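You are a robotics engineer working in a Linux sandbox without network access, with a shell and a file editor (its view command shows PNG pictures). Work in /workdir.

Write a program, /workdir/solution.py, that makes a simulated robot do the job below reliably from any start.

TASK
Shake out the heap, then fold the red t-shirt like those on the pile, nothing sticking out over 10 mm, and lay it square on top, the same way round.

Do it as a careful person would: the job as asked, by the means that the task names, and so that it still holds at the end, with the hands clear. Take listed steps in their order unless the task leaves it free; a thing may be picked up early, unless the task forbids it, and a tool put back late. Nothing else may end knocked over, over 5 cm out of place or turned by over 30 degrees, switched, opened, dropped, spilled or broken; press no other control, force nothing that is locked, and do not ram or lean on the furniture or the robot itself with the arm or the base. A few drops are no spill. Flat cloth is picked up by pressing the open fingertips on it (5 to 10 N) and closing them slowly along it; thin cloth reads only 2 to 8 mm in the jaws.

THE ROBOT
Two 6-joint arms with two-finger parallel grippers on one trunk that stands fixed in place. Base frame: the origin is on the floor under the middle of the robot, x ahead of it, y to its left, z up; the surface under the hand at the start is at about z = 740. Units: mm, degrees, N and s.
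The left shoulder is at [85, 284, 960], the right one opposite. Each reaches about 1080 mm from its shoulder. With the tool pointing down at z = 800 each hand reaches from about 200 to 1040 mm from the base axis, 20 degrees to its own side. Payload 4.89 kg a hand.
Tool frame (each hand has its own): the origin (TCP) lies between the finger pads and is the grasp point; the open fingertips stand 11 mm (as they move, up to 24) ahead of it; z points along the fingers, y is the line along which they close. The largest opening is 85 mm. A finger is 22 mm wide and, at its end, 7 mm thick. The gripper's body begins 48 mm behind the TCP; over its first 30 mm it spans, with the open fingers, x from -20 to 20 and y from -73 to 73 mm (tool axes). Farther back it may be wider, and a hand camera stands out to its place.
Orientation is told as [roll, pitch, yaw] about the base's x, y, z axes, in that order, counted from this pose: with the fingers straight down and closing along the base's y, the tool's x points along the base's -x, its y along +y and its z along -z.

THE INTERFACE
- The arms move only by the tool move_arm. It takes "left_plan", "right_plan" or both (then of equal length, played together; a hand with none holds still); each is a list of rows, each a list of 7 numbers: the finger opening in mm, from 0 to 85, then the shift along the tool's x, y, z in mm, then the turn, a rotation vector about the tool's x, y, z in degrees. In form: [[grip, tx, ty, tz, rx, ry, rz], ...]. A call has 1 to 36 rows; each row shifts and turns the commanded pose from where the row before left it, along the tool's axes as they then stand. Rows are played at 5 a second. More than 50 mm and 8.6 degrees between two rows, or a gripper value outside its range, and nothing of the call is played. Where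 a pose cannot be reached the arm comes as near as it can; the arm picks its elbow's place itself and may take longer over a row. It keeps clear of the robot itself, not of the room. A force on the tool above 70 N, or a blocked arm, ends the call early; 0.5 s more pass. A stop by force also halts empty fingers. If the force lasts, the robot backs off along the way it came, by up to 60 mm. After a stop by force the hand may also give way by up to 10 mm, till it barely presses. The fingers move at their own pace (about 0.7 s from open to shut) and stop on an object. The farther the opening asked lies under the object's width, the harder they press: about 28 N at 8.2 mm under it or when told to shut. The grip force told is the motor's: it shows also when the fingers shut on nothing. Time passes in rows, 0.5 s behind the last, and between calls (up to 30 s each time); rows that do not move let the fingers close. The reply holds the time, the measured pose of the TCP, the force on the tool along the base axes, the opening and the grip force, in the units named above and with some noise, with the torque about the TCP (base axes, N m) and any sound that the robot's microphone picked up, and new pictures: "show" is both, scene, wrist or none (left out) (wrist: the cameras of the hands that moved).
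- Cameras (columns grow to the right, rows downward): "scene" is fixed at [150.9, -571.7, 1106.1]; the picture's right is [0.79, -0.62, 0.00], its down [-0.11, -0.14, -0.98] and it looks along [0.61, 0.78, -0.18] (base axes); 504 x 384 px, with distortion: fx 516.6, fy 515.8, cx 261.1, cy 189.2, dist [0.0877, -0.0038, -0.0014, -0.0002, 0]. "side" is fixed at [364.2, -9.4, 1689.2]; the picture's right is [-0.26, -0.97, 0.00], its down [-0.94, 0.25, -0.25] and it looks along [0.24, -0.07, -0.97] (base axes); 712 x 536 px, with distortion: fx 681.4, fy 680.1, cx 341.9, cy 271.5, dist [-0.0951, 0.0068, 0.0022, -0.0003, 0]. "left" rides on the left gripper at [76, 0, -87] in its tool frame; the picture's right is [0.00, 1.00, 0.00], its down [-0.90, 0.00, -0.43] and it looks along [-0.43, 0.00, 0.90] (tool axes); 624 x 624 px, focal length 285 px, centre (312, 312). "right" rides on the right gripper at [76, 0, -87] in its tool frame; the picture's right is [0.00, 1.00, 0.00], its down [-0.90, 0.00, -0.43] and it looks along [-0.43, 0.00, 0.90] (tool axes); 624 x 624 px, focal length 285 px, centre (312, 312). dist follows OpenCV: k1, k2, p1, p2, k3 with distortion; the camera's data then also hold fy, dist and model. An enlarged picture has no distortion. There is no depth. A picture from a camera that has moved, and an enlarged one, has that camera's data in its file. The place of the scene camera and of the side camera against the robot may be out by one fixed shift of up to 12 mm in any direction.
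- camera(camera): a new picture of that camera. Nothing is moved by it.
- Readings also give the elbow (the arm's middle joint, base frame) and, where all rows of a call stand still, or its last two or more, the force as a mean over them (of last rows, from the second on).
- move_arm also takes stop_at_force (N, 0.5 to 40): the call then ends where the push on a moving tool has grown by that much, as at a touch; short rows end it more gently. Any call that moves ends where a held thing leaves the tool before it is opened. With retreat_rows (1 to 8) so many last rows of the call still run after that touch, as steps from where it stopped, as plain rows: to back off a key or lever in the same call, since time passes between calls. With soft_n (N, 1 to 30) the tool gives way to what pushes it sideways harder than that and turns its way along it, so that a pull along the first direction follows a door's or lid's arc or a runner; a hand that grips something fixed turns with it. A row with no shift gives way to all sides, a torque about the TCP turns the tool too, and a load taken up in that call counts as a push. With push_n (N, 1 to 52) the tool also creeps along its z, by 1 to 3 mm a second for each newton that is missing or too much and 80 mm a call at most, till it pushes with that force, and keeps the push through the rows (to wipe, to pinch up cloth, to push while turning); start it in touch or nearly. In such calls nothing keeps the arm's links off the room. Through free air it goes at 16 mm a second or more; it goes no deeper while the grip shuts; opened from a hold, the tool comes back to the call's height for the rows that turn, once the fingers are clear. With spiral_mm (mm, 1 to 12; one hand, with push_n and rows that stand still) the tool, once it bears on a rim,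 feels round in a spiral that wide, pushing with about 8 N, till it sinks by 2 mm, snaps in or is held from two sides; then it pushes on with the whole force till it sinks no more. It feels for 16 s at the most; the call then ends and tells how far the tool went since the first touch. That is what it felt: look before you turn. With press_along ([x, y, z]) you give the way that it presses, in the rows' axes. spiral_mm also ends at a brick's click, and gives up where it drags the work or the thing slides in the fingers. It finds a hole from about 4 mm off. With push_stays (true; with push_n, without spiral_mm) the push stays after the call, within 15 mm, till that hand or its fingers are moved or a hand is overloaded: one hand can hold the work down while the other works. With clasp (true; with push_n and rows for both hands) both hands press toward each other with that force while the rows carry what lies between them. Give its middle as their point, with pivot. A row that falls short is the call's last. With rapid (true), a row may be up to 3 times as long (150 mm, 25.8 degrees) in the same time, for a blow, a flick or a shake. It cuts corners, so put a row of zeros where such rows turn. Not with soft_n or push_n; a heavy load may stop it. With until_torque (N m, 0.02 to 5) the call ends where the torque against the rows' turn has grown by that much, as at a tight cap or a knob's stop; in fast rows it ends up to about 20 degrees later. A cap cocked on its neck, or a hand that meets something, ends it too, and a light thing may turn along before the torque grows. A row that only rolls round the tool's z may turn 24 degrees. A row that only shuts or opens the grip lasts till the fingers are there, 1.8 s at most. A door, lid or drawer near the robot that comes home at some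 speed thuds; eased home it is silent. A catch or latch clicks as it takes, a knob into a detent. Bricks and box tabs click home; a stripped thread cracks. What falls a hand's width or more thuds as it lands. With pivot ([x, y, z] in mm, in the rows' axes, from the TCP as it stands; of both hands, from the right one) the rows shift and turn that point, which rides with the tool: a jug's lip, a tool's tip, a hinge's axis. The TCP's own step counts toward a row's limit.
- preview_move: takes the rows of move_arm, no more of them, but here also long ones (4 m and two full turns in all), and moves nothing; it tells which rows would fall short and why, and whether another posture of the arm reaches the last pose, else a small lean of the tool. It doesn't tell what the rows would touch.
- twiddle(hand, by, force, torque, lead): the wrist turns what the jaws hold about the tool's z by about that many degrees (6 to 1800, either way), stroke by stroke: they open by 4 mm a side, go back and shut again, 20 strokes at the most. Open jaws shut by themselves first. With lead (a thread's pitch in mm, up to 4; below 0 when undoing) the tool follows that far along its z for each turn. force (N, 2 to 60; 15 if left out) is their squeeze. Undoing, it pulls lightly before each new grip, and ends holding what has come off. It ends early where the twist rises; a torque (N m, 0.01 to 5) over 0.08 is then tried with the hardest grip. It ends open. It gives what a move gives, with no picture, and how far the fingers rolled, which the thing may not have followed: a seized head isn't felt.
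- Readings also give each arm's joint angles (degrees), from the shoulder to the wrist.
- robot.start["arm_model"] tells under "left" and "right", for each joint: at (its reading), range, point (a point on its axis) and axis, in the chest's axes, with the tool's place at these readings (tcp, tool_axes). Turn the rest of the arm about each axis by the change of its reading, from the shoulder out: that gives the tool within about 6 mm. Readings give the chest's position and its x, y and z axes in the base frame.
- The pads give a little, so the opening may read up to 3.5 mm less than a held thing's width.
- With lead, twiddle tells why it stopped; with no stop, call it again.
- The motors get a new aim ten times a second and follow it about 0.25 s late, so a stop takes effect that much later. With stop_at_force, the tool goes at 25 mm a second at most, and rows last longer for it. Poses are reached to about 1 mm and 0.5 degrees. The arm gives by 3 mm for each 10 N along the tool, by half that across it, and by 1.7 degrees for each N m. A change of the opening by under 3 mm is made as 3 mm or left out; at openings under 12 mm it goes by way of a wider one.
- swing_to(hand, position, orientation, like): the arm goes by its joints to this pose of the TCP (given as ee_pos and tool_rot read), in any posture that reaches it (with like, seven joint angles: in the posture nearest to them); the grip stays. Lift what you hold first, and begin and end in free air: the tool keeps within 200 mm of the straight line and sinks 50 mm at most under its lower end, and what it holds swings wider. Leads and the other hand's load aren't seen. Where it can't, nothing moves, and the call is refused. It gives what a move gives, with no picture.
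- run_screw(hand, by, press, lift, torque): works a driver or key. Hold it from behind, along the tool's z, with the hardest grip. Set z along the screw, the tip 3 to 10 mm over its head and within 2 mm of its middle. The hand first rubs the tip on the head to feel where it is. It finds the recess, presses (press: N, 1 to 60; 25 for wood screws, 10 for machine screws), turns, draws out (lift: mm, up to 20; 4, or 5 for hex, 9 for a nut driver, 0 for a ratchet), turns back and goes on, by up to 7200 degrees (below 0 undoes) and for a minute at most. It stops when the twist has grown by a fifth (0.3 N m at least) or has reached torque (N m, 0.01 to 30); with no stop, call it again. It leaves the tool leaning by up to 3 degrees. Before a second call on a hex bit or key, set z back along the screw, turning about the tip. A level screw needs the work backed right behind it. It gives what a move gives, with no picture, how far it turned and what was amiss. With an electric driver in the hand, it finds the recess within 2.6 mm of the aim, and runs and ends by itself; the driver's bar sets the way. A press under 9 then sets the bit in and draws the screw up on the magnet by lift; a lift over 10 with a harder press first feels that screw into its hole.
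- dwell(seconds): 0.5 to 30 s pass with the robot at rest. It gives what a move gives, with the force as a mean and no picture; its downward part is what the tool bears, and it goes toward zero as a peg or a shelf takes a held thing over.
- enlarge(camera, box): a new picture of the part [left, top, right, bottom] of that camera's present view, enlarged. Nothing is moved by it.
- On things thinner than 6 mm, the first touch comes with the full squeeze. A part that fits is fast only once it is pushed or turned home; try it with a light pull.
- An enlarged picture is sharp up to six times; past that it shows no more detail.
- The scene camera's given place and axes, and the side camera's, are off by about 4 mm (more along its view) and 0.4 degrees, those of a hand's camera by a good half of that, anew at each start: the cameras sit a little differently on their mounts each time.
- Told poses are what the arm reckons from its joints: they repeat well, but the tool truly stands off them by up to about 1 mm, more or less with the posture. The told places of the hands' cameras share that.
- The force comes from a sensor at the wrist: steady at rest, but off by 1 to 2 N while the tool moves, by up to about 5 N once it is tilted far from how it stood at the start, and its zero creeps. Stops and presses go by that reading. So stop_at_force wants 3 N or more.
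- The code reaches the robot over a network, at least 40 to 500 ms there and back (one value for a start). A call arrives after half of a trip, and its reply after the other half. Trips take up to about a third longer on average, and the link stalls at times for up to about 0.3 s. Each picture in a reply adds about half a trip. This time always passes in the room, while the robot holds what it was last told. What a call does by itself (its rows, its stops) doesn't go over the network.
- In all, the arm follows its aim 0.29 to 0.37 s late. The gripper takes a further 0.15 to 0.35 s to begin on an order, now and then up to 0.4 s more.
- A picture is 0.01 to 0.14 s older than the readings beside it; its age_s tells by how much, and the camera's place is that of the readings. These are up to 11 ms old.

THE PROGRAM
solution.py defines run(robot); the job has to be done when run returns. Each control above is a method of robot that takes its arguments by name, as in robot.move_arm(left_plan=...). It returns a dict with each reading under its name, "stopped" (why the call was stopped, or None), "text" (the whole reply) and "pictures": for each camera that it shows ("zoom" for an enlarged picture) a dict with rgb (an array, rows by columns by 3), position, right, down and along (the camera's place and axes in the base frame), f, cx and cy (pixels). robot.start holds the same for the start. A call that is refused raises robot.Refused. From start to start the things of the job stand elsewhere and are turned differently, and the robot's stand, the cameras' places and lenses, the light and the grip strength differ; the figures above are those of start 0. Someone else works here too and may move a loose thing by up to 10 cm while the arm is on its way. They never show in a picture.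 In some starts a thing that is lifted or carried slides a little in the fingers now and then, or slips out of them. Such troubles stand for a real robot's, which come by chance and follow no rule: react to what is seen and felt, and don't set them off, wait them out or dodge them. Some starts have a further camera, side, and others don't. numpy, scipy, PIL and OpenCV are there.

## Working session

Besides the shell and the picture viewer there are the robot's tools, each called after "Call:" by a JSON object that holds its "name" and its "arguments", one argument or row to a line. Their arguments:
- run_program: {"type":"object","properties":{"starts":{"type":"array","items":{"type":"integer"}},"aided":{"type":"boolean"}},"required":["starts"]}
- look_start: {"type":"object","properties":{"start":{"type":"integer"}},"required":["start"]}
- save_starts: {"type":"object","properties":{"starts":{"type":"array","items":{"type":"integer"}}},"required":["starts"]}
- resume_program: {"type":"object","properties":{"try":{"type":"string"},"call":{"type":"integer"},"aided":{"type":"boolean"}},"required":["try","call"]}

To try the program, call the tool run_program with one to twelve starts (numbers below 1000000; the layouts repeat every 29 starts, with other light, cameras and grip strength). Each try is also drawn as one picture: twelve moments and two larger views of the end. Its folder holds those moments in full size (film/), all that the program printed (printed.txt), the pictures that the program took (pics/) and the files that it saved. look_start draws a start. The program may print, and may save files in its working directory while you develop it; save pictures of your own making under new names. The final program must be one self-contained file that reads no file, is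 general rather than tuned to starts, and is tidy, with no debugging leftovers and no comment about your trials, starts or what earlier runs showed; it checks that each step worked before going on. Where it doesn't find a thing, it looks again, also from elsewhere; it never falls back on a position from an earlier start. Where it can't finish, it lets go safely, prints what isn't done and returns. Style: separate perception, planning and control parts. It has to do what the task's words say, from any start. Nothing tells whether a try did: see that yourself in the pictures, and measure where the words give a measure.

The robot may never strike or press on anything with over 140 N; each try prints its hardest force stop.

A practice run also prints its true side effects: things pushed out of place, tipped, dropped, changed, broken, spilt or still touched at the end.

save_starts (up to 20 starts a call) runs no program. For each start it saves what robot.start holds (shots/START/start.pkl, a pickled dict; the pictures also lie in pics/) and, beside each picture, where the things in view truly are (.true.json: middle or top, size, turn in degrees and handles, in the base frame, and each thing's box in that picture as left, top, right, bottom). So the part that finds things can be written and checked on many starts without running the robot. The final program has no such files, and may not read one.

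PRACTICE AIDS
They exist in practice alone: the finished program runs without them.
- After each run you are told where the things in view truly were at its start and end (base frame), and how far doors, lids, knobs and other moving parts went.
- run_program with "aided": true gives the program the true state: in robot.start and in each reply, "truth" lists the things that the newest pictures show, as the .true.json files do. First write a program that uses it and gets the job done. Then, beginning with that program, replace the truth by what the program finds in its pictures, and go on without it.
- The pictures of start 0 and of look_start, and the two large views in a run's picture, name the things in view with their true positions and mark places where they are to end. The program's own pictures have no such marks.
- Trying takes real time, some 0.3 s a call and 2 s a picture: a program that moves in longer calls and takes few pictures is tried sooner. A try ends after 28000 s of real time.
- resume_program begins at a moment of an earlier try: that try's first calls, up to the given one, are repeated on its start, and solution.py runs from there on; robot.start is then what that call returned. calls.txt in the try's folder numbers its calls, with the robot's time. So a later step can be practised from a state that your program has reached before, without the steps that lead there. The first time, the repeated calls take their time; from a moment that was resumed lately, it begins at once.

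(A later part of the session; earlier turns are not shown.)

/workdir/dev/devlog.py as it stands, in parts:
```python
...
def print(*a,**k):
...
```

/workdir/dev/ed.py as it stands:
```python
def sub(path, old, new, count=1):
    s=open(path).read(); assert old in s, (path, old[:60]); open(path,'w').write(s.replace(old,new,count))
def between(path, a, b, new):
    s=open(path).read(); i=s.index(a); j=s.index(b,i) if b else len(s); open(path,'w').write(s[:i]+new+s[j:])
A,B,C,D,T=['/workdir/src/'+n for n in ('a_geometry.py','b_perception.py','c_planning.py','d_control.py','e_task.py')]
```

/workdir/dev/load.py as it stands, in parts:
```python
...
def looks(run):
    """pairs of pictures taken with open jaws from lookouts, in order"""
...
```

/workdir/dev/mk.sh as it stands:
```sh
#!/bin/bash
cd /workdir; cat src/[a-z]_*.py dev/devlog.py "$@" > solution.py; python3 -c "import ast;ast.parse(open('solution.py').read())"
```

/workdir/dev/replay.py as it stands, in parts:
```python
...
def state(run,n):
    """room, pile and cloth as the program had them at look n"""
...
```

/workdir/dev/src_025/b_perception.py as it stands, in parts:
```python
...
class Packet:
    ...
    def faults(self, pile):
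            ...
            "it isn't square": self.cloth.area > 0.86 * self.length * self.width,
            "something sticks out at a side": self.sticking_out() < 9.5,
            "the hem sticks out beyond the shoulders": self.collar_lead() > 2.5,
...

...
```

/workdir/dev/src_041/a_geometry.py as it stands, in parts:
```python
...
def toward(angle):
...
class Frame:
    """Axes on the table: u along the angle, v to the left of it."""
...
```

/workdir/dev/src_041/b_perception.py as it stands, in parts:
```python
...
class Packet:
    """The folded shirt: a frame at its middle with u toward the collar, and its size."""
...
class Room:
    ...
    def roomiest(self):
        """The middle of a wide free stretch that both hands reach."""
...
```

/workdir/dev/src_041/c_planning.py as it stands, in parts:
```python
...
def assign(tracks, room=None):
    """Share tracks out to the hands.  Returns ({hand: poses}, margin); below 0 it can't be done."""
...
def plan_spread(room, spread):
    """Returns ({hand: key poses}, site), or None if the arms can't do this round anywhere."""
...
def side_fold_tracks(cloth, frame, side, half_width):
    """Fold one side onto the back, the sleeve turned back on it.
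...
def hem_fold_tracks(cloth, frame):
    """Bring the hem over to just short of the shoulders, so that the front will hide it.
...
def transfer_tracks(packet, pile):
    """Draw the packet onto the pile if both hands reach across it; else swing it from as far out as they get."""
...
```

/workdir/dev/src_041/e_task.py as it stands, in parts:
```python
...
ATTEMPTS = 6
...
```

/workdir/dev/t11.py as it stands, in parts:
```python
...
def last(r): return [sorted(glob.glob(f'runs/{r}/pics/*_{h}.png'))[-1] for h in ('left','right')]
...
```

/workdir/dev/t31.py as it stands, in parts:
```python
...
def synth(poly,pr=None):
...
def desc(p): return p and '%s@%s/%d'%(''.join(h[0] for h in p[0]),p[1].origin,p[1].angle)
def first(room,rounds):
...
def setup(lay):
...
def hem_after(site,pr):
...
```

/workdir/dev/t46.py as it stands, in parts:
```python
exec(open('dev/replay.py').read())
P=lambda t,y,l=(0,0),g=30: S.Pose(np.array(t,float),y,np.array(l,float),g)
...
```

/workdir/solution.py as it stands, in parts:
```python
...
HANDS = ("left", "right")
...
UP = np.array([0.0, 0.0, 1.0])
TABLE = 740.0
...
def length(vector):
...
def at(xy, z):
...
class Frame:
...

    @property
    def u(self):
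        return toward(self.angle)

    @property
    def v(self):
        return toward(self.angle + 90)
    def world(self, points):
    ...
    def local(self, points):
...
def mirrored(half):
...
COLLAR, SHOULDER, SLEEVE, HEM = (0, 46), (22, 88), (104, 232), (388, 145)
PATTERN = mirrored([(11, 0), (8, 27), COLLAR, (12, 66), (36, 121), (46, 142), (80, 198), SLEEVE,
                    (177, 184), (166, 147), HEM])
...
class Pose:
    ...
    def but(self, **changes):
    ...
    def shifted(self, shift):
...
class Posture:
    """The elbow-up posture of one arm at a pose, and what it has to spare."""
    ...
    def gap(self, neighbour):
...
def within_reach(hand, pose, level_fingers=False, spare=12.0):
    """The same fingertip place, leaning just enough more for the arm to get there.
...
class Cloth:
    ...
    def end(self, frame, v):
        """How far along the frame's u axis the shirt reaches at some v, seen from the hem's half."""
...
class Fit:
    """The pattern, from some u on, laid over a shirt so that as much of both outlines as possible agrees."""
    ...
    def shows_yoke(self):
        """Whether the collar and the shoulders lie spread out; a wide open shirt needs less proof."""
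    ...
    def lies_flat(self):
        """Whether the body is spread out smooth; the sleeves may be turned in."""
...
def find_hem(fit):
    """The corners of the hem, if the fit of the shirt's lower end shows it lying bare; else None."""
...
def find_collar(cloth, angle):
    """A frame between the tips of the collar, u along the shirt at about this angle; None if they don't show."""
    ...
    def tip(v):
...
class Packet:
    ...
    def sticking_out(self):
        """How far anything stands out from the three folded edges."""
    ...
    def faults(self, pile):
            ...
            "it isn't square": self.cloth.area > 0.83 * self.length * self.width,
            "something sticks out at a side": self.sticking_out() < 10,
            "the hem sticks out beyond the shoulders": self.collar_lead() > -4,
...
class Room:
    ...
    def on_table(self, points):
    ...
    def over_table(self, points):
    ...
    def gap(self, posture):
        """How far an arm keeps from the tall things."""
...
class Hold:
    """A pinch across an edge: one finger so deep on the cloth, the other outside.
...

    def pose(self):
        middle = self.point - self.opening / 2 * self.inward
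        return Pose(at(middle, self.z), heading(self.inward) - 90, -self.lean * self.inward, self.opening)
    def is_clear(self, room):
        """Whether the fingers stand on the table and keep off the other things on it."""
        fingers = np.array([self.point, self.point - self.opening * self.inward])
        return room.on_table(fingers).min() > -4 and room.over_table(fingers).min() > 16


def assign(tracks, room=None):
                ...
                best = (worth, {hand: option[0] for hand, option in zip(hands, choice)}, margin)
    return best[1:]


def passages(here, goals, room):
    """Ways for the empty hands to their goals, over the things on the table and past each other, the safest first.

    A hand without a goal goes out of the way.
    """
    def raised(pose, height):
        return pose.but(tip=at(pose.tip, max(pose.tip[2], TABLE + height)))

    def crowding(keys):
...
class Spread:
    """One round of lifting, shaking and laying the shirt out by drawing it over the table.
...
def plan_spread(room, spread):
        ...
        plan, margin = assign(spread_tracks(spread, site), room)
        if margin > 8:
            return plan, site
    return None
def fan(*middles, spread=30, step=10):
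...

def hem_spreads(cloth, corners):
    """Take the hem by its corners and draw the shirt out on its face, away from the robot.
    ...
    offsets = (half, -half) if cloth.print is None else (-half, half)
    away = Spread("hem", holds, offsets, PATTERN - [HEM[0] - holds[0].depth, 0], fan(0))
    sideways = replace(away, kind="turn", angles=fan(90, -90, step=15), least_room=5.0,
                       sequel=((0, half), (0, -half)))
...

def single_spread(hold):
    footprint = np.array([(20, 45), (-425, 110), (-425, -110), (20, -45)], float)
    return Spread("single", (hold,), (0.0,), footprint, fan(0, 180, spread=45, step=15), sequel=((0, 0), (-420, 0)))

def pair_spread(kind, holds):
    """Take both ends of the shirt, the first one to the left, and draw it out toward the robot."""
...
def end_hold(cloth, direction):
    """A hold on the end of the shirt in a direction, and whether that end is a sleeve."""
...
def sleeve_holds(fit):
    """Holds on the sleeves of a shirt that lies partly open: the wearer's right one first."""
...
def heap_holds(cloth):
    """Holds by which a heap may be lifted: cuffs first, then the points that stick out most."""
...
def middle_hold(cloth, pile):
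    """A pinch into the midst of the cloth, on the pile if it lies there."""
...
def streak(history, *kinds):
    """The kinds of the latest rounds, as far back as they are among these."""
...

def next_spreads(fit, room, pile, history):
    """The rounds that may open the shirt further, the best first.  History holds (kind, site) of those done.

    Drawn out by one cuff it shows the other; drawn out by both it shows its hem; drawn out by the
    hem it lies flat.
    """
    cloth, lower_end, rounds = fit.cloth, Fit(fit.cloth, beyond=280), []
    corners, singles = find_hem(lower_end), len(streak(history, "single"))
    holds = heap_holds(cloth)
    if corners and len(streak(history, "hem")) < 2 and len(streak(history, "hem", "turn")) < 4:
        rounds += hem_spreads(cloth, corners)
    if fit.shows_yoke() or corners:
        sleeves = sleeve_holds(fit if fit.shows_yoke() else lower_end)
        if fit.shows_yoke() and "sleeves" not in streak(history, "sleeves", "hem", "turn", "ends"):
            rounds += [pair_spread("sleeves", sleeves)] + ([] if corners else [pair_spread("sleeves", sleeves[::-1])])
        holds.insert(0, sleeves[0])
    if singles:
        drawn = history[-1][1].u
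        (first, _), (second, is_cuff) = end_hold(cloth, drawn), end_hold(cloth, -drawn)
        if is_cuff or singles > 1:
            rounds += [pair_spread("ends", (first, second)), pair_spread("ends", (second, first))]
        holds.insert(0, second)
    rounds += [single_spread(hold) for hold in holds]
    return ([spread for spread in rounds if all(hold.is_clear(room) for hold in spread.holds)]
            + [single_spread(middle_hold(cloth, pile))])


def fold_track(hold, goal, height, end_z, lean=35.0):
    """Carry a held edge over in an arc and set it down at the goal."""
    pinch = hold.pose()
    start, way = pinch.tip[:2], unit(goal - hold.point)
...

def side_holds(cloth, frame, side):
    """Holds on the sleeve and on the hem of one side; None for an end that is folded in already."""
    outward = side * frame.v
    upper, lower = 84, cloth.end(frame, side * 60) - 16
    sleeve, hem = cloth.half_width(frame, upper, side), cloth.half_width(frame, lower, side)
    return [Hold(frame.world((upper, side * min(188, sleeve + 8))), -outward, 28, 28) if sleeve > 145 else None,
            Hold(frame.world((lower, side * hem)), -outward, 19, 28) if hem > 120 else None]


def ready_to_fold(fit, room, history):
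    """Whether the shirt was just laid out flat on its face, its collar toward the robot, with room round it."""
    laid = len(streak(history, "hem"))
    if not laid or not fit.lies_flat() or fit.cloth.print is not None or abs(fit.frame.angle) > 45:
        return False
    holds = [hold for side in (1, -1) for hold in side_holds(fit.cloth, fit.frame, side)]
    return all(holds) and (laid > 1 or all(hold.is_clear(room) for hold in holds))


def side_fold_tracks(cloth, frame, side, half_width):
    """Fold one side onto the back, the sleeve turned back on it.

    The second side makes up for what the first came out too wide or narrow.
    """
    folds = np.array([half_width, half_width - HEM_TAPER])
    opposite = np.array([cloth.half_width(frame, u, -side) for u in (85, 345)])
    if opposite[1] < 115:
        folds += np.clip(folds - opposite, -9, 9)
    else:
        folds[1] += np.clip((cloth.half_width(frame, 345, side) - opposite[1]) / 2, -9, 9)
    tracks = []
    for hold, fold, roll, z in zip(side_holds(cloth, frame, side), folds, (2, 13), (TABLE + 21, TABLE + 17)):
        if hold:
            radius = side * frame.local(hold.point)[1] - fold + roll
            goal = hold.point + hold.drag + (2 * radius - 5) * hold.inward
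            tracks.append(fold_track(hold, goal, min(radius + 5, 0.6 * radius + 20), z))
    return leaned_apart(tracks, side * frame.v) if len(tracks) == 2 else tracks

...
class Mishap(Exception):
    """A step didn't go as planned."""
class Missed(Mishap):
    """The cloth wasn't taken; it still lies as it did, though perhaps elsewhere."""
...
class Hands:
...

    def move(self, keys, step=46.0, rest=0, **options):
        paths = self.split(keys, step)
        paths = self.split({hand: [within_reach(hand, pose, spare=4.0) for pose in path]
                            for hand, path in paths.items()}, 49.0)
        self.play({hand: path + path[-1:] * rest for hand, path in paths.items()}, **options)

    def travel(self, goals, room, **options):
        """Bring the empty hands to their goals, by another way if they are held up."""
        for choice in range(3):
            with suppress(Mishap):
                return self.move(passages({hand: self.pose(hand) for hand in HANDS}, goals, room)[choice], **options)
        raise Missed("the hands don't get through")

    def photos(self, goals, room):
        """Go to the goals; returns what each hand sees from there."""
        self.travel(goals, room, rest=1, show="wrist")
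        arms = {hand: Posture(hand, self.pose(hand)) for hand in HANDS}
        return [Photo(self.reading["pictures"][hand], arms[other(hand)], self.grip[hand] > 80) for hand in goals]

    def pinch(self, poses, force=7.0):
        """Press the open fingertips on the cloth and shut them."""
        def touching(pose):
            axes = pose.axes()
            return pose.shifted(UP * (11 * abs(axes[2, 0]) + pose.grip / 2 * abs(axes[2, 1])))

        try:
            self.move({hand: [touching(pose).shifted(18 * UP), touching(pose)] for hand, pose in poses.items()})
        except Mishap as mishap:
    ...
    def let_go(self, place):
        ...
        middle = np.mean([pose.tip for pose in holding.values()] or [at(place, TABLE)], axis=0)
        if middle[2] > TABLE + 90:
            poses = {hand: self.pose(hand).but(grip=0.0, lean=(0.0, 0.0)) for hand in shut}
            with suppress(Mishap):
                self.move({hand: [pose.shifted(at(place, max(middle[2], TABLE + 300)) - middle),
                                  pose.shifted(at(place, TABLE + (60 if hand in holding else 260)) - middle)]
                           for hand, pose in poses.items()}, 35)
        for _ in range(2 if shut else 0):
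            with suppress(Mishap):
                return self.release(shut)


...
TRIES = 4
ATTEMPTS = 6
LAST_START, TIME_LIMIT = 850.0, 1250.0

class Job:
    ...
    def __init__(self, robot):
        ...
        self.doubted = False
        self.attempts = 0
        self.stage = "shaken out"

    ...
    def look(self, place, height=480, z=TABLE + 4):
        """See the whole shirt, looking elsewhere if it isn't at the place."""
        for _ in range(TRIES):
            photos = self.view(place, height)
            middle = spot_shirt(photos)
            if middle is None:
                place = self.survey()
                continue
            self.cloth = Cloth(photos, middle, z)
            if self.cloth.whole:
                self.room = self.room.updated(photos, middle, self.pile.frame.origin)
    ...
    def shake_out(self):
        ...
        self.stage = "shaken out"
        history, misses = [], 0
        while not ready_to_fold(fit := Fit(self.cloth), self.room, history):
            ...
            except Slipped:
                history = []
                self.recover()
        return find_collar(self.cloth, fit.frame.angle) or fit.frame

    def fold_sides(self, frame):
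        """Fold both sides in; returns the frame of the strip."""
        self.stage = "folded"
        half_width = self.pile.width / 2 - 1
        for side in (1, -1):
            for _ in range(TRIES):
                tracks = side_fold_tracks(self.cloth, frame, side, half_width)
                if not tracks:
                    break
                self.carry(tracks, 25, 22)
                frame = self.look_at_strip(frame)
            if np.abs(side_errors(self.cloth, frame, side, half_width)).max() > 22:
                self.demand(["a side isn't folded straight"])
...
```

```bash
cd /workdir; python3 dev/judge.py 042 dev/a.png 300 232 236 238 241 244 246 248 251 252 255
```

```text
232 L 202 W 177 fill 0.88 out 5.6 lead 9.4 turn -3.3 edges [-5. -7.] [ 2. -8.]
236 L 197 W 179 fill 0.88 out 6.7 lead 1.9 turn 0.9 edges [5. 6.] [3. 6.]
238 L 191 W 175 fill 0.89 out 3.8 lead 7.1 turn -3.5 edges [ 6. -6.] [-2. -9.]
241 L 198 W 177 fill 0.87 out 8.7 lead 3.6 turn 1.6 edges [ 5. -6.] [ 1. -8.]
244 L 206 W 174 fill 0.90 out 2.0 lead 10.1 turn -3.5 edges [-3. -4.] [ 9. -7.]
246 L 199 W 171 fill 0.90 out 3.1 lead 6.4 turn -1.2 edges [1. 8.] [ 2. -0.]
248 L 200 W 182 fill 0.87 out 8.6 lead 6.2 turn -2.7 edges [ 2. -4.] [ 3. -2.]
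251 L 200 W 185 fill 0.84 out 10.4 lead 7.5 turn 2.5 edges [ 9. -1.] [12.  4.]
252 L 204 W 177 fill 0.88 out 8.6 lead 7.0 turn -3.4 edges [ -6. -10.] [  2. -12.]
255 L 195 W 182 fill 0.89 out 8.2 lead 6.8 turn -0.8 edges [ 4. -5.] [ 0. -3.]
```

View /workdir/dev/a.png

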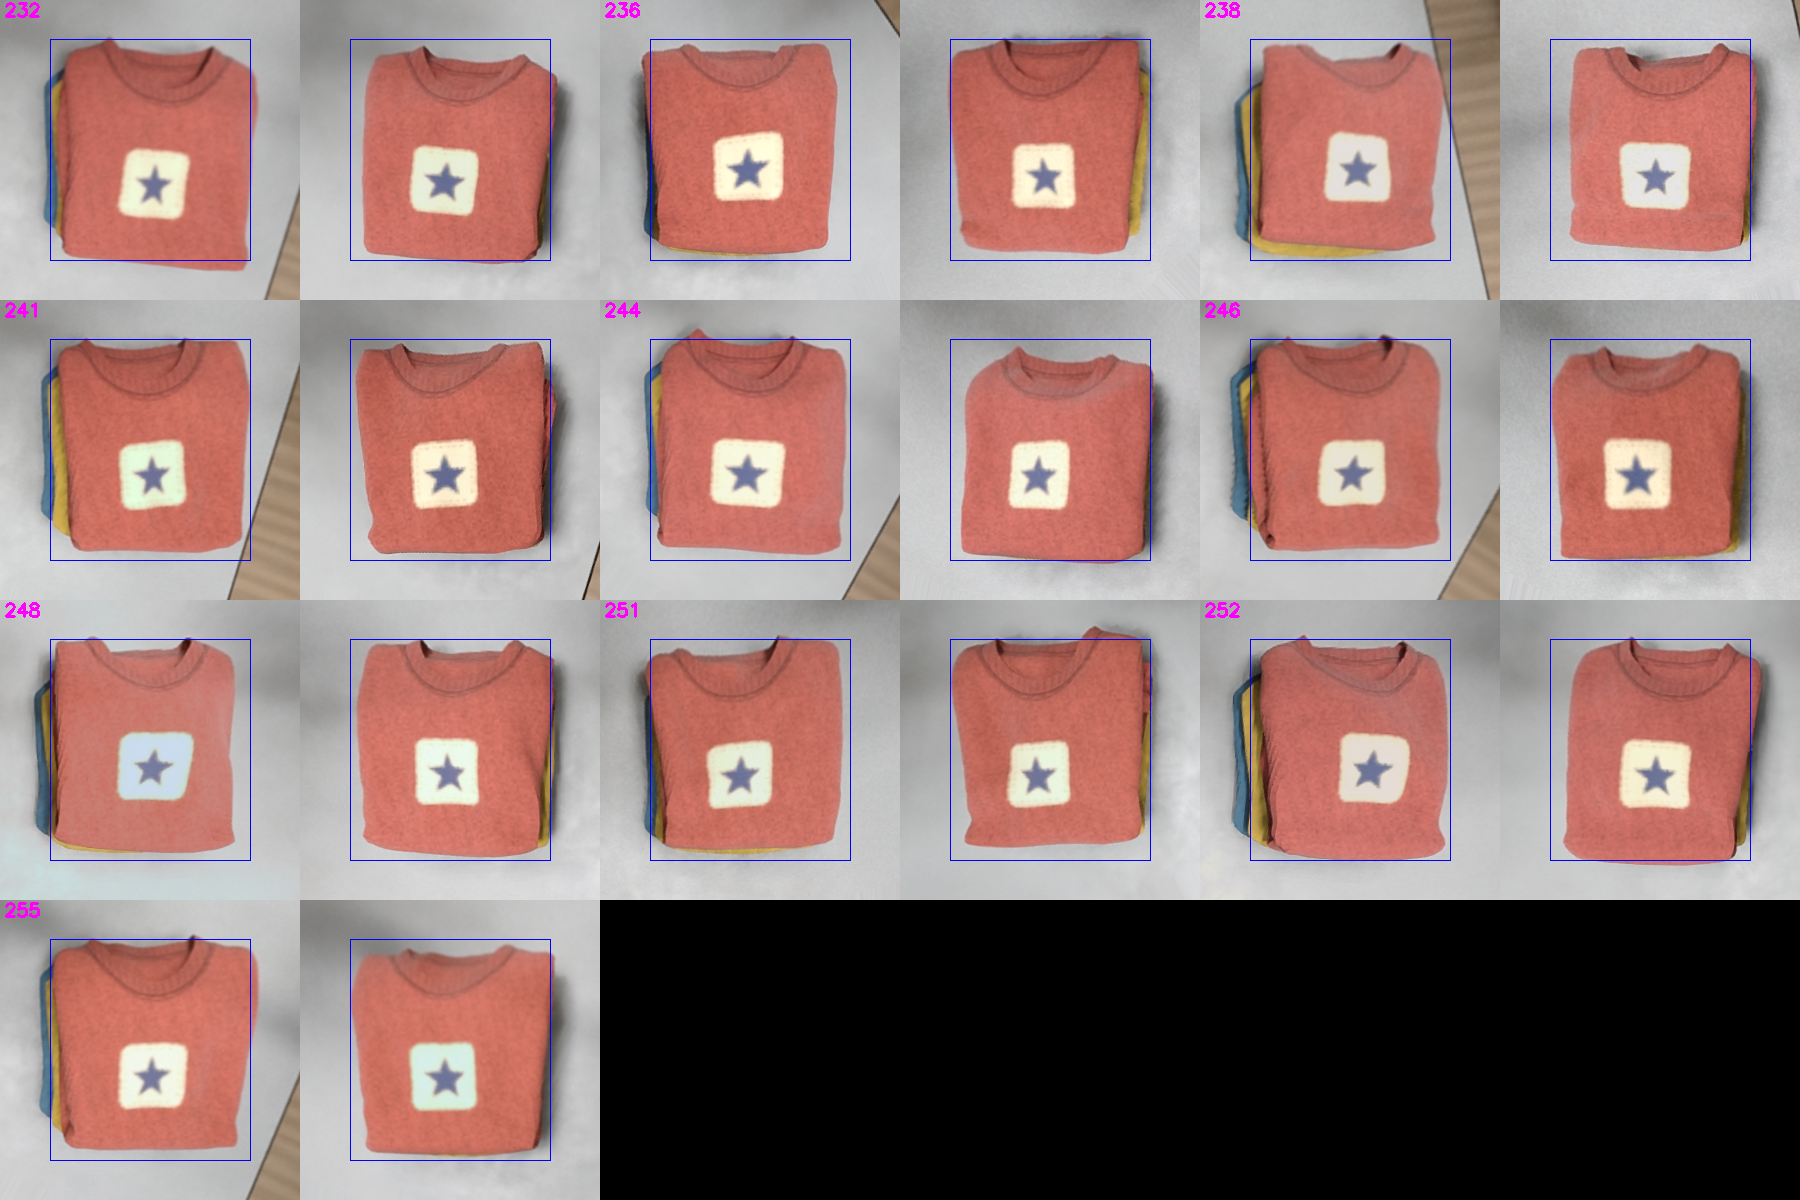

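```bash
cd /workdir; cat > /tmp/edit1.py <<'E'
exec(open('/workdir/dev/ed.py').read())
# --- perception
sub(B,'self.sticking_out() < 10','self.sticking_out() < 9')
# --- planning: crossed arms need more margin
sub(C,'''    return best[1:]

''','''    return best[1:]


def is_tangled(plan):
    """Whether the arms reach across each other for the cloth and leave little way in and out."""
    if len(plan) < 2:
        return False
    left, right = (plan[hand][0].shifted(80 * UP) for hand in HANDS)
    return left.tip[1] < right.tip[1] - 100 and Posture("left", left).gap(Posture("right", right)) < 60

''')
sub(C,'        if margin > 8:\n','        if margin > 8 and not is_tangled(plan):\n')
# --- planning: room for the fingers beside the hem
sub(C,'''    away = Spread("hem", holds, offsets, PATTERN - [HEM[0] - holds[0].depth, 0], fan(0))
''','''    away = Spread("hem", holds, offsets, LAID_OUT - [HEM[0] - holds[0].depth, 0], fan(0))
''')
sub(C,'''def hem_spreads(cloth, corners):''','''# The shirt as it lands when drawn by its hem, with room for a finger beside each corner of the hem.
LAID_OUT = mirrored([COLLAR, (80, 198), (104, 220), (177, 200), (190, HEM[1]), (335, HEM[1]), (350, 168),
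                     (HEM[0], 168)])


def hem_spreads(cloth, corners):''')
sub(C,'''def single_spread(hold):''','''def single_spread(hold, kind="single"):''')
sub(C,'''Spread("single", (hold,)''','''Spread(kind, (hold,)''')
between(C,'def next_spreads','def fold_track','''def next_spreads(fit, room, pile, history):
    """The rounds that may open the shirt further, the best first.  History holds (kind, site) of those done.

    Drawn out by one cuff it shows the other; drawn out by both it shows its hem; drawn out by the
    hem it lies flat.  It ends on its face if the left hand had the wearer's right side.  Where that
    would cross the arms, the shirt is turned by lifting that sleeve alone.
    """
    cloth, lower_end, rounds = fit.cloth, Fit(fit.cloth, beyond=280), []
    corners, singles = find_hem(lower_end), streak(history, "single", "sleeve")
    lifts = [single_spread(hold) for hold in heap_holds(cloth)]
    if corners and len(streak(history, "hem")) < 2 and len(streak(history, "hem", "turn")) < 4:
        rounds += hem_spreads(cloth, corners)
    if fit.shows_yoke() or corners:
        sleeves = sleeve_holds(fit if fit.shows_yoke() else lower_end)
        if fit.shows_yoke() and "sleeves" not in streak(history, "sleeves", "hem", "turn", "ends"):
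            rounds.append(pair_spread("sleeves", sleeves))
            if "sleeve" in streak(history, "sleeve", "ends"):
                rounds.append(pair_spread("sleeves", sleeves[::-1]))
        lifts.insert(0, single_spread(sleeves[0], "sleeve"))
    if singles:
        drawn = history[-1][1].u
        (first, _), (second, is_cuff) = end_hold(cloth, drawn), end_hold(cloth, -drawn)
        if is_cuff or singles != ["single"]:
            rounds += [pair_spread("ends", (first, second)), pair_spread("ends", (second, first))]
        lifts.insert(0, single_spread(second))
    return ([spread for spread in rounds + lifts if all(hold.is_clear(room) for hold in spread.holds)]
            + [single_spread(middle_hold(cloth, pile))])


''')
between(C,'def side_holds','def side_fold_tracks','''def side_holds(cloth, frame, side):
    """Holds on the sleeve and on the hem of one side."""
    outward = side * frame.v
    upper, lower = 84, cloth.end(frame, side * 60) - 16
    sleeve, hem = cloth.half_width(frame, upper, side), cloth.half_width(frame, lower, side)
    return [Hold(frame.world((upper, side * min(188, sleeve + 8))), -outward, 28, 28),
            Hold(frame.world((lower, side * hem)), -outward, 19, 28)]


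def open_ends(cloth, frame, side):
    """Whether the sleeve and the hem of one side are still to be folded in; the side at -v goes last."""
    lower = cloth.end(frame, side * 60) - 16
    across = sum(cloth.half_width(frame, lower, way) for way in (1, -1))
    return [cloth.half_width(frame, 84, side) > 135, across > (250 if side > 0 else 186)]


def ready_to_fold(fit, history):
    """Whether the shirt was just laid out flat on its face, its collar toward the robot, its sleeves showing."""
    return (bool(streak(history, "hem")) and fit.lies_flat() and fit.cloth.print is None
            and abs(fit.frame.angle) < 45 and all(fit.cloth.half_width(fit.frame, 84, side) > 150 for side in (1, -1)))


def sliding_tracks(cloth, frame, room):
    """Pull the flat shirt by its freer side till the fingers have room at the other; none if they have."""
    holds = {side: side_holds(cloth, frame, side) for side in (1, -1)}
    spare = {side: min(room.over_table(hold.fingers).min() for hold in holds[side]) for side in holds}
    free = max(spare, key=spare.get)
    pull = min(30 - spare[-free], spare[free] - 20, 80)
    if spare[-free] > 16 or pull < 12:
        return []
    return [[hold.pose(), hold.pose().shifted(at(-pull * hold.inward - hold.drag, 6))] for hold in holds[free]]


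''')
sub(C,'''    for hold, fold, roll, z in zip(side_holds(cloth, frame, side), folds, (2, 13), (TABLE + 21, TABLE + 17)):
        if hold:
            radius = side * frame.local(hold.point)[1] - fold + roll
            goal = hold.point + hold.drag + (2 * radius - 5) * hold.inward
            tracks.append(fold_track(hold, goal, min(radius + 5, 0.6 * radius + 20), z))
''','''    for hold, fold, roll, z in zip(side_holds(cloth, frame, side), folds, (2, 13), (TABLE + 21, TABLE + 17)):
        radius = side * frame.local(hold.point)[1] - fold + roll
        goal = hold.point + hold.drag + (2 * radius - 5) * hold.inward
        tracks.append(fold_track(hold, goal, min(radius + 5, 0.6 * radius + 20), z))
    tracks = list(itertools.compress(tracks, open_ends(cloth, frame, side)))
''')
sub(C,'''    def pose(self):
        middle = self.point''','''    @property
    def fingers(self):
        return np.array([self.point, self.point - self.opening * self.inward])

    def pose(self):
        middle = self.point''')
sub(C,'''        fingers = np.array([self.point, self.point - self.opening * self.inward])
        return room.on_table(fingers).min() > -4 and room.over_table(fingers).min() > 16
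''','''        return room.on_table(self.fingers).min() > -4 and room.over_table(self.fingers).min() > 16
''')
# --- control: back out the way it came; each hand to its own height
between(D,'    def move(self, keys','    def photos','''    def move(self, keys, step=46.0, rest=0, **options):
        paths = self.split(keys, step)
        paths = self.split({hand: [within_reach(hand, pose, spare=4.0) for pose in path]
                            for hand, path in paths.items()}, 49.0)
        self.play({hand: path + path[-1:] * rest for hand, path in paths.items()}, **options)

    def retrace(self, paths):
        """Go back along paths on which the hands were held up, the one that got farther first."""
        reached = {}
        for hand, path in paths.items():
            here = self.pose(hand)
            reached[hand] = np.argmin([length(pose.tip - here.tip) + 3 * abs(pose.yaw - here.yaw) for pose in path])
        with suppress(Mishap):
            self.move({hand: [path[min(k, reached[hand])] for k in range(max(reached.values()), -1, -1)]
                       for hand, path in paths.items()}, 49.0)

    def travel(self, goals, room, **options):
        """Bring the empty hands to their goals, by another way if they are held up."""
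        for choice in range(3):
            route = passages({hand: self.pose(hand) for hand in HANDS}, goals, room)[choice]
            way_back = self.split({hand: [self.pose(hand)] + keys for hand, keys in route.items()}, 46.0)
            with suppress(Mishap):
                return self.move(route, **options)
            self.retrace(way_back)
        raise Missed("the hands don't get through")

''')
between(D,'        if middle[2] > TABLE + 90:','        for _ in range(2 if shut','''        if middle[2] > TABLE + 90:
            keys = {}
            for hand in shut:
                pose = self.pose(hand).but(grip=0.0, lean=(0.0, 0.0))
                over = place + (pose.tip - middle)[:2]
                keys[hand] = [pose.but(tip=at(over, z))
                              for z in (max(middle[2], TABLE + 300), TABLE + (60 if hand in holding else 260))]
            with suppress(Mishap):
                self.move(keys, 35)
''')
# --- task
sub(T,'ATTEMPTS = 6\nLAST_START, TIME_LIMIT = 850.0, 1250.0','ATTEMPTS = 10\nLAST_START, TIME_LIMIT = 2200.0, 3200.0')
sub(T,'        self.attempts = 0\n','        self.attempts = self.misses = 0\n')
between(T,'        history, misses = [], 0','        return find_collar(self.cloth, fit','''        history = []
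        while not ready_to_fold(fit := Fit(self.cloth), history):
            if self.time > TIME_LIMIT:
                raise Mishap("it doesn't come to lie flat")
            rounds = next_spreads(fit, self.room, self.pile, history)
            rounds = rounds[self.misses // 2 % len(rounds):]
            self.misses += 1
            try:
                history.append(self.spread(rounds))
                self.misses = 0
            except Missed:
                self.look(self.cloth.middle)
            except Slipped:
                history = []
                self.recover()
''')
sub(T,'''        half_width = self.pile.width / 2 - 1
''','''        for _ in range(TRIES):
            tracks = sliding_tracks(self.cloth, frame, self.room)
            if not tracks:
                break
            self.carry(tracks, 15, 22)
            frame = self.look_at_strip(frame)
        half_width = self.pile.width / 2 - 1
''')
E
python3 /tmp/edit1.py && cat src/[a-z]_*.py > solution.py && awk 'length>120' solution.py; cat dev/t31.py | head -40
```

```text
"""offline planning chain over all layouts"""
import sys,pickle,time; sys.path.insert(0,'dev')
from load import *
exec(open('dev/layouts.py').read(),S.__dict__)
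np.set_printoptions(precision=0,suppress=True)
R=pickle.load(open('dev/rooms.pkl','rb'))
def synth(poly,pr=None):
    c=S.Cloth.__new__(S.Cloth); m=(poly.min(0)+poly.max(0))/2
    c.grid=g=S.Grid(m-380,m+380,1.0); c.mask=g.fill(poly); c.outline,c.normals=S.trace(g.border(c.mask),2.0,2.5)
    c.points=g.xy[::3,::3][c.mask[::3,::3]]; c.area=float(c.mask.sum()); c.middle=m; c.print=pr; c.z=744; return c
def desc(p): return p and '%s@%s/%d'%(''.join(h[0] for h in p[0]),p[1].origin,p[1].angle)
def first(room,rounds):
    for sp in rounds:
        p=S.plan_spread(room,sp)
        if p: return sp,p
    return None,None
def setup(lay):
    x,y,an=S.PILES[lay]; pile=S.Pile(S.Frame(np.array([x,y],float),an),189,172,781,50)
    room=S.Room(R[lay]['free'],pile.frame.origin)
    pair=R[lay]['looks'][0]; c=cloth_of(pair)
    if len(R[lay]['looks'])>1:
        ph=[photo(f) for f in R[lay]['looks'][1]]; room=room.updated(ph,S.spot_shirt(ph),pile.frame.origin)
    return pile,room,c
def hem_after(site,pr):
    fr=S.Frame(site.world((0,0)),site.angle+180)
    c=synth(fr.world(S.PATTERN*(1,0.9)-(110,0)),pr)
    return c,[fr.world((278,s*130)) for s in (1,-1)]
def chain(lay):
    pile,room,c=setup(lay); out=[]
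    sp,p=first(room,S.next_spreads(S.Fit(c),room,pile,[])); out.append(f'{sp.kind} {desc(p)}')
    if sp.kind=='single':
        site=p[1]; holds=(S.Hold(site.world((18,0)),-site.u,18,30),S.Hold(site.world((-420,0)),site.u,18,30))
        p=S.plan_spread(room,S.pair_spread('ends',holds)); q=S.plan_spread(room,S.pair_spread('ends',holds[::-1])); out.append(f'ends {desc(p)} rev {desc(q)}')
        p=p or q
    if not p: return out
    site=p[1]
    c,corners=hem_after(site,site.origin); corners=corners if (corners[0]-corners[1])@S.toward(site.angle-90)>0 else corners[::-1]
    sp,p=first(room,S.hem_spreads(c,corners)); out.append(f'faceup: {sp and sp.kind} {desc(p)}')
    if p and sp.kind=='turn':
        fr=S.Frame(p[1].world((-366,0)),p[1].angle); c2=synth(fr.world(S.PATTERN)); 
```

```bash
cd /workdir; sed -n 40,80p dev/t31.py; cat > dev/t47.py <<'E'
# replay the first rounds of recorded runs under the present planner; compare hem sites with the bare pattern
import sys; ARG=sys.argv[1:]
exec(open('dev/replay.py').read())
np.set_printoptions(precision=0,suppress=True)
for run in ARG:
    L=[int(p[0].split('/')[-1][:3]) for p in looks(run)]
    L=[n for n in L if n>5]; L=[n for k,n in enumerate(L) if k==len(L)-1 or L[k+1]-n>3][:4]
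    hist=[]; out=[]
    for n in L:
        try: room,pile,c=state(run,n)
        except Exception as e: out.append('err'); break
        f=S.Fit(c)
        if f.lies_flat():
            out.append('FLAT %s sleeves %s slide %d'%(S.ready_to_fold(f,[('hem',0)]),[round(c.half_width(f.frame,84,s)) for s in (1,-1)],len(S.sliding_tracks(c,f.frame,room)))); break
        for k,r in enumerate(S.next_spreads(f,room,pile,hist)):
            p=S.plan_spread(room,r)
            if p: break
        hist.append((r.kind,p[1])); t='%s#%d'%(r.kind,k)
        if r.kind=='hem':
            q=S.plan_spread(room,S.replace(r,footprint=S.PATTERN-[366,0]))
            fin=lambda s:np.r_[room.over_table(s.world([(6,155),(6,-155)])),room.over_table(s.world([(-282,185),(-282,-185)]))]
            t+=' new %s/%d %s old %s/%d %s'%(p[1].origin,p[1].angle,fin(p[1]),q[1].origin,q[1].angle,fin(q[1]))
        out.append(t)
    print(run[9:],int(run[9:])%29,' | '.join(out),flush=True)
E
(python3 dev/t47.py $(ls -d runs/041_* | xargs -n1 basename) > /tmp/o1.txt 2>&1 & python3 dev/t47.py $(ls -d runs/042_* | xargs -n1 basename) > /tmp/o2.txt 2>&1; wait); cat /tmp/o1.txt /tmp/o2.txt
```

```text
        fr=S.Frame(p[1].world((-366,0)),p[1].angle); c2=synth(fr.world(S.PATTERN)); 
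        sp,p=first(room,S.hem_spreads(c2,[fr.world((388,s*145)) for s in (1,-1)])[:1]); out.append(f'then {sp and sp.kind} {desc(p)}')
    c.print=None
    sp,p=first(room,S.hem_spreads(c,corners)); out.append(f'down: {sp and sp.kind} {desc(p)}')
    if not p: return out
    fr=S.Frame(p[1].world((-366,0)),p[1].angle); c=synth(fr.world(S.PATTERN))
    ms=[S.assign(S.side_fold_tracks(c,fr,s,85))[1] for s in (1,-1)]
    clear=all(h.is_clear(room) for s in (1,-1) for h in S.side_holds(c,fr,s))
    c=synth(fr.world([(0,-86),(0,86),(388,78),(388,-78)])); ms.append(S.assign(S.hem_fold_tracks(c,fr))[1])
    c=synth(fr.world([(0,-88),(0,88),(195,88),(195,-88)])); P=S.Packet(c,fr.angle+180); tr=S.transfer_tracks(P,pile); plan,m=S.assign(tr); ms.append(m)
    out.append(f'folds {np.array(ms)} clear {clear} swing {any(p.swift for p in tr[0])} lean {max(S.length(p.lean) for v in plan.values() for p in v):.0f}')
    return out
if __name__=='__main__':
    for lay in [int(a) for a in sys.argv[1:]] or sorted(R):
        t=time.time(); print(lay,' | '.join(chain(lay)),'%.0fs'%(time.time()-t),flush=True)
204 1 single#0 | ends#0 | hem#0 new [720. 176.]/30 [102.  92. 266. 130.] old [720. 144.]/30 [134.  60. 292. 134.] | FLAT True sleeves [169, 171] slide 0
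205 2 single#0 | ends#0 | hem#0 new [720.  64.]/20 [ 83.  73. 151. 168.] old [720.  48.]/20 [ 95.  57. 164. 165.] | FLAT True sleeves [176, 174] slide 0
206 3 single#0 | ends#0 | hem#0 new [ 864. -112.]/10 [ 42. 168. 111.  73.] old [864. -96.]/10 [ 30. 182.  95.  84.] | FLAT True sleeves [168, 174] slide 0
208 5 single#0 | ends#0 | hem#0 new [736. -80.]/10 [ 72.  60. 125. 220.] old [752. -80.]/10 [ 83.  57. 112. 204.] | FLAT True sleeves [171, 165] slide 0
210 7 single#0 | ends#0 | hem#0 new [720.  64.]/20 [ 83. 105. 150. 138.] old [720.  48.]/20 [ 95.  89. 162. 134.] | FLAT True sleeves [171, 186] slide 0
211 8 single#0 | single#0 | ends#0 | sleeve#1
214 11 single#0 | ends#0 | hem#0 new [736.  16.]/0 [162.  67.  69. 113.] old [720.   0.]/0 [160.  47.  90. 116.] | FLAT True sleeves [174, 174] slide 0
216 13 single#0 | ends#0 | hem#0 new [736. 144.]/10 [ 57. 146. 105.  59.] old [720.  96.]/0 [95. 79. 95. 93.] | FLAT True sleeves [210, 175] slide 0
218 15 single#0 | ends#0 | hem#0 new [720.  64.]/20 [ 80.  91. 155. 165.] old [720.  48.]/20 [ 93.  75. 168. 162.] | FLAT True sleeves [169, 193] slide 0
220 17 single#0 | ends#0 | single#0 | single#0
224 21 single#0 | ends#0 | hem#0 new [720.  64.]/-10 [208.  53.  71. 120.] old [720.  48.]/-10 [220.  39.  86. 111.] | FLAT True sleeves [173, 176] slide 0
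225 22 single#0 | ends#0 | hem#0 new [736. 112.]/-10 [219. 104.  59.  97.] old [720.  96.]/-10 [232.  82.  78.  86.] | FLAT True sleeves [159, 181] slide 0
232 0 single#0 | ends#0 | hem#0 new [720. 208.]/20 [ 57. 194. 115.  69.] old [704.  96.]/0 [154.  54. 100. 101.] | FLAT True sleeves [170, 171] slide 0
236 4 single#0 | single#0 | ends#0 | single#0
238 6 single#0 | single#0 | ends#0 | hem#0 new [784.   0.]/0 [138.  94. 114. 125.] old [784.   0.]/0 [138.  94. 114. 125.]
241 9 single#0 | ends#0 | hem#0 new [736. 192.]/0 [177.  84.  90.  91.] old [720. 192.]/0 [166.  74.  97. 102.] | FLAT True sleeves [174, 178] slide 0
242 10 single#0 | ends#0 | hem#0 new [704.  48.]/20 [ 88. 100. 107. 111.] old [720. -64.]/-10 [214.  -0.  43. 208.] | FLAT True sleeves [165, 177] slide 2
244 12 single#0 | ends#0 | hem#0 new [704.  64.]/20 [ 73. 188.  94.  69.] old [704.  64.]/20 [ 73. 188.  94.  69.] | FLAT True sleeves [174, 183] slide 0
246 14 single#0 | ends#0 | hem#0 new [704. -64.]/-10 [214.  32.  44. 259.] old [704.  64.]/30 [ 73. 143. 147.  99.] | FLAT True sleeves [175, 181] slide 0
248 16 single#0 | single#0 | ends#0 | sleeve#1
250 18 single#0 | single#0 | ends#0 | sleeve#1
251 19 single#0 | single#0 | ends#0 | sleeve#1
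252 20 single#0 | ends#0 | hem#0 new [720.  64.]/20 [ 86.  70. 155. 161.] old [720.  64.]/20 [ 86.  70. 155. 161.] | FLAT True sleeves [170, 175] slide 0
255 23 single#0 | ends#0 | hem#0 new [736.  64.]/0 [164.  95.  74.  66.] old [704.  64.]/0 [140.  73.  94.  88.] | FLAT True sleeves [174, 183] slide 0
```

```bash
cd /workdir; cat > dev/t48.py <<'E'
import sys; ARG=sys.argv[1:]; sys.argv=sys.argv[:1]
src=open('dev/t31.py').read().split("def chain")[0]; exec(src)
def chain(lay):
    pile,room,c=setup(lay); out=[]
    site=S.Frame(np.array([room.front+90,room.roomiest()[1]]),180)
    c,corners=hem_after(site,None); corners=corners if (corners[0]-corners[1])@S.toward(site.angle-90)>0 else corners[::-1]
    sp=S.hem_spreads(c,corners)[0]
    for name,r in (('new',sp),('old',S.replace(sp,footprint=S.PATTERN-[366,0]))):
        p=S.plan_spread(room,r)
        if not p: out.append(name+' NONE'); continue
        fr=S.Frame(p[1].world((-366,0)),p[1].angle); c=synth(fr.world(S.PATTERN))
        T=[S.side_fold_tracks(c,fr,s,85) for s in (1,)]; c1=synth(fr.world(np.c_[S.PATTERN[:,0],np.minimum(S.PATTERN[:,1],82)])); T.append(S.side_fold_tracks(c1,fr,-1,85))
        ms=[S.assign(t)[1]*(len(t)==2) for t in T]
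        clear=min(room.over_table(h.fingers).min() for s in (1,-1) for h in S.side_holds(c,fr,s))
        c=synth(fr.world([(0,-86),(0,86),(388,78),(388,-78)])); ms.append(S.assign(S.hem_fold_tracks(c,fr))[1])
        c=synth(fr.world([(0,-88),(0,88),(195,88),(195,-88)])); P=S.Packet(c,fr.angle+180); tr=S.transfer_tracks(P,pile); plan,m=S.assign(tr); ms.append(m)
        out.append(f'{name} {desc(p)} folds {np.array(ms)} clear {clear:.0f}')
    return out
for lay in sorted(R)[int(ARG[0])::2]: print(lay,' | '.join(chain(lay)),flush=True)
E
(python3 dev/t48.py 0 > /tmp/o1.txt 2>&1 & python3 dev/t48.py 1 > /tmp/o2.txt 2>&1; wait); cat /tmp/o1.txt /tmp/o2.txt | sort -n
```

```text
0 new lr@[720. 208.]/20 folds [57. 77. 40. 45.] clear 56 | old lr@[704. 112.]/0 folds [107.  97.  38.  44.] clear 64
1 new lr@[720. 144.]/20 folds [ 86. 107.  40.  48.] clear 57 | old lr@[720. 128.]/20 folds [ 93. 113.  40.  48.] clear 43
2 new lr@[720.  64.]/20 folds [104. 126.  40.  48.] clear 68 | old lr@[720.  48.]/20 folds [105. 129.  40.  48.] clear 52
3 new lr@[ 864. -112.]/10 folds [92. 18. 40. 49.] clear 42 | old lr@[ 864. -160.]/0 folds [61. 25. 40. 48.] clear 95
4 new lr@[704.   0.]/-10 folds [112.  99.  40.  50.] clear 28 | old lr@[720. -16.]/-10 folds [110.  98.  40.  50.] clear 44
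5 new lr@[736. -80.]/10 folds [104. 103.  39.  50.] clear 65 | old lr@[736. -80.]/10 folds [104. 103.  39.  50.] clear 65
6 new lr@[784.   0.]/0 folds [74. 83. 40. 48.] clear 95 | old lr@[784.   0.]/0 folds [74. 83. 40. 48.] clear 95
7 new lr@[720.  64.]/20 folds [104. 126.  40.  41.] clear 90 | old lr@[720.  48.]/20 folds [105. 129.  40.  41.] clear 86
9 new lr@[736. 192.]/0 folds [32. 95. 32. 47.] clear 86 | old lr@[736. 192.]/0 folds [32. 95. 32. 47.] clear 86
10 new lr@[704.  48.]/20 folds [105. 129.  40.  48.] clear 89 | old lr@[704.  48.]/20 folds [105. 129.  40.  48.] clear 89
11 new lr@[736.  16.]/0 folds [87. 87. 40. 48.] clear 65 | old lr@[720.   0.]/0 folds [85. 87. 40. 48.] clear 44
12 new lr@[704.  64.]/20 folds [104. 126.  40.  21.] clear 62 | old lr@[720. -48.]/0 folds [70. 73. 40. 20.] clear 71
13 new lr@[736. 144.]/10 folds [63. 74. 40. 49.] clear 55 | old lr@[720.  96.]/0 folds [103.  93.  40.  48.] clear 82
14 new lr@[688.  48.]/30 folds [122. 144.  36.  44.] clear 66 | old lr@[704.  64.]/30 folds [119. 144.  38.  45.] clear 69
15 new lr@[720.  64.]/20 folds [104. 126.  40.  48.] clear 90 | old lr@[720.  48.]/20 folds [105. 129.  40.  48.] clear 75
16 new lr@[800.  16.]/0 folds [66. 74. 40. 48.] clear 50 | old lr@[800.  16.]/0 folds [66. 74. 40. 48.] clear 50
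17 new lr@[736. 208.]/10 folds [41. 65. 40. 50.] clear 60 | old lr@[736. 192.]/10 folds [46. 65. 40. 50.] clear 44
18 new lr@[752.  64.]/0 folds [68. 70. 40. 48.] clear 54 | old lr@[704. 160.]/20 folds [75. 95. 40. 48.] clear 85
19 new lr@[704. 144.]/20 folds [ 82. 101.  40.  48.] clear 88 | old lr@[720. 144.]/20 folds [ 86. 107.  40.  48.] clear 93
20 new lr@[720.  64.]/20 folds [104. 126.  40.  48.] clear 74 | old lr@[720.  64.]/20 folds [104. 126.  40.  48.] clear 74
23 new lr@[720. 112.]/10 folds [73. 88. 40. 38.] clear 60 | old lr@[704.  64.]/0 folds [104.  71.  40.  37.] clear 80
24 new lr@[736. -64.]/-10 folds [99. 92. 40. 50.] clear 40 | old lr@[720. -80.]/-10 folds [92. 86. 40. 50.] clear 19
25 new lr@[752.  64.]/0 folds [68. 70. 40. 48.] clear 69 | old lr@[752.  48.]/0 folds [72. 75. 40. 48.] clear 76
26 new lr@[784.  16.]/0 folds [72. 79. 40. 48.] clear 56 | old lr@[784.   0.]/0 folds [74. 83. 40. 48.] clear 40
28 new lr@[784. -32.]/10 folds [99. 91. 40. 50.] clear 73 | old lr@[784. -16.]/10 folds [ 98. 102.  40.  50.] clear 62
```

```bash
cd /workdir; for s in 242 248 232; do awk 'NR>1&&NR<56{printf "%s:%.1f ",$1,$2-p}{p=$2}' runs/042_start$s/calls.txt; echo; done; cat > dev/e31.py <<'E'
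LAST_START=0; TIME_LIMIT=400; ATTEMPTS=1
_rf=ready_to_fold
def ready_to_fold(fit,history): return _rf(fit,history or [('hem',None)])
E
bash dev/mk.sh dev/e31.py
```

```text
2:1.8 3:1.8 4:4.5 5:3.4 6:4.6 7:1.6 8:1.6 9:1.6 10:4.2 11:2.4 12:6.3 13:2.0 14:4.0 15:6.0 16:1.5 17:1.6 18:1.6 19:4.8 20:2.5 21:5.6 22:3.3 23:3.8 24:4.9 25:1.6 26:1.6 27:1.6 28:3.0 29:2.4 30:5.3 31:2.3 32:3.8 33:4.4 34:1.6 35:1.7 36:1.7 37:3.2 38:2.4 39:5.5 40:2.4 41:2.8 42:5.1 43:1.6 44:1.6 45:1.6 46:3.0 47:2.5 48:5.2 49:2.3 50:3.8 51:4.7 52:1.5 53:1.6 54:1.8 55:4.5 
2:1.7 3:1.6 4:4.0 5:3.5 6:5.1 7:1.4 8:1.5 9:1.5 10:3.6 11:2.5 12:6.6 13:2.1 14:4.3 15:4.6 16:1.4 17:1.5 18:1.3 19:3.3 20:2.6 21:6.1 22:2.1 23:2.9 24:4.1 25:1.4 26:1.5 27:1.5 28:3.5 29:2.5 30:5.5 31:2.5 32:2.7 33:5.0 34:1.5 35:1.5 36:1.5 37:3.3 38:2.3 39:5.5 40:2.1 41:2.8 42:4.8 43:1.5 44:1.4 45:1.5 46:3.0 47:2.4 48:5.7 49:2.4 50:3.6 51:5.6 52:1.4 53:1.5 54:1.5 55:4.0 
2:1.9 3:1.6 4:3.6 5:3.6 6:4.9 7:1.4 8:1.7 9:1.3 10:3.6 11:2.5 12:6.2 13:1.9 14:3.9 15:4.4 16:1.5 17:1.6 18:1.5 19:4.7 20:2.4 21:5.5 22:2.2 23:5.5 24:4.6 25:1.5 26:1.5 27:1.5 28:2.9 29:2.5 30:5.2 31:2.1 32:3.6 33:4.0 34:1.5 35:1.5 36:5.7 37:3.1 38:2.4 39:2.5 40:3.6 41:1.5 42:1.5 43:1.5 44:3.1 45:2.4 46:2.7 47:1.9 48:2.1 49:4.4 50:1.5 51:1.5 52:1.5 53:4.6 54:2.3 55:6.3 
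```

Call:
{"name": "resume_program", "arguments": {
  "try": "042_start242",
  "call": 32,
  "aided": false
}}

```text
start 242: the program crashed; ended at 122 s after 9 calls; force stops 0; side effects: none; picture: runs/044_start242/film.png
truly, at the start (base frame, mm): patched red t-shirt middle [609.0, -108.0, 763.0], its own corners (two of the hem, then the upper outer ends) [[520.0, -91.0, 742.0], [561.0, -173.0, 755.0], [625.0, -209.0, 751.0], [618.0, -1.0, 741.0]], the middle of its top edge [694.0, -182.0, 755.0], 24% lying open; short divider middle [495.0, 233.0, 757.0], turned -180.0 degrees; folded yellow t-shirt middle [714.0, -298.0, 770.0], turned -88.0 degrees; long divider middle [495.0, 268.0, 757.0], turned -180.0 degrees; short divider middle [495.0, 303.0, 757.0], turned -180.0 degrees; folded blue t-shirt middle [720.0, -292.0, 750.0], turned -91.0 degrees; divider holder middle [495.0, 303.0, 746.0], turned -90.0 degrees; long divider middle [495.0, 338.0, 757.0], turned -180.0 degrees; short divider middle [495.0, 373.0, 757.0], turned -180.0 degrees; green button tube middle [348.0, 338.0, 762.0], turned -90.0 degrees; pink chalk shaker middle [282.0, 300.0, 760.0], turned -90.0 degrees
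truly, at the end (base frame, mm): patched red t-shirt middle [539.0, -34.0, 745.0], its own corners (two of the hem, then the upper outer ends) [[757.0, 77.0, 744.0], [700.0, -191.0, 744.0], [430.0, -160.0, 741.0], [498.0, 129.0, 741.0]], the middle of its top edge [366.0, -7.0, 742.0], 91% lying open; short divider middle [495.0, 373.0, 757.0], turned -180.0 degrees; long divider middle [495.0, 338.0, 757.0], turned -180.0 degrees; short divider middle [495.0, 303.0, 757.0], turned -180.0 degrees; long divider middle [495.0, 268.0, 757.0], turned -180.0 degrees; green button tube middle [348.0, 338.0, 762.0], turned -90.0 degrees; divider holder middle [495.0, 303.0, 746.0], turned -90.0 degrees; short divider middle [495.0, 233.0, 757.0], turned -180.0 degrees; leaflet middle [748.0, 525.0, 873.0], turned -90.0 degrees; pink chalk shaker middle [282.0, 300.0, 760.0], turned -90.0 degrees
Traceback (most recent call last):
  File "solution.py", line 1661, in run
    undone = job.do()
  File "solution.py", line 1651, in do
    return self.stack(self.fold_in_half(self.fold_sides(self.shake_out())))
                                        ~~~~~~~~~~~~~~~^^^^^^^^^^^^^^^^^^
  File "solution.py", line 1598, in fold_sides
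    self.carry(tracks, 15, 22)
    ~~~~~~~~~~^^^^^^^^^^^^^^^^
  File "solution.py", line 1563, in carry
    self.approach(plan)
    ~~~~~~~~~~~~~^^^^^^
  File "solution.py", line 1675, in <lambda>
    old=getattr(cls,name); setattr(cls,name,lambda self,*a,**k:f(old,self,*a,**k))
                                                               ~^^^^^^^^^^^^^^^^^
  File "solution.py", line 1702, in _
    dump('t%.0f'%s.hands.reading['t'],s.cloth,[p[k].tip[:2] for p in plan.values() for k in ((0,) if p[3].tip[2]>1000 else (0,-1))],[s.pile.corners()],False)
                                                                                                     ~^^^
IndexError: list index out of range
```

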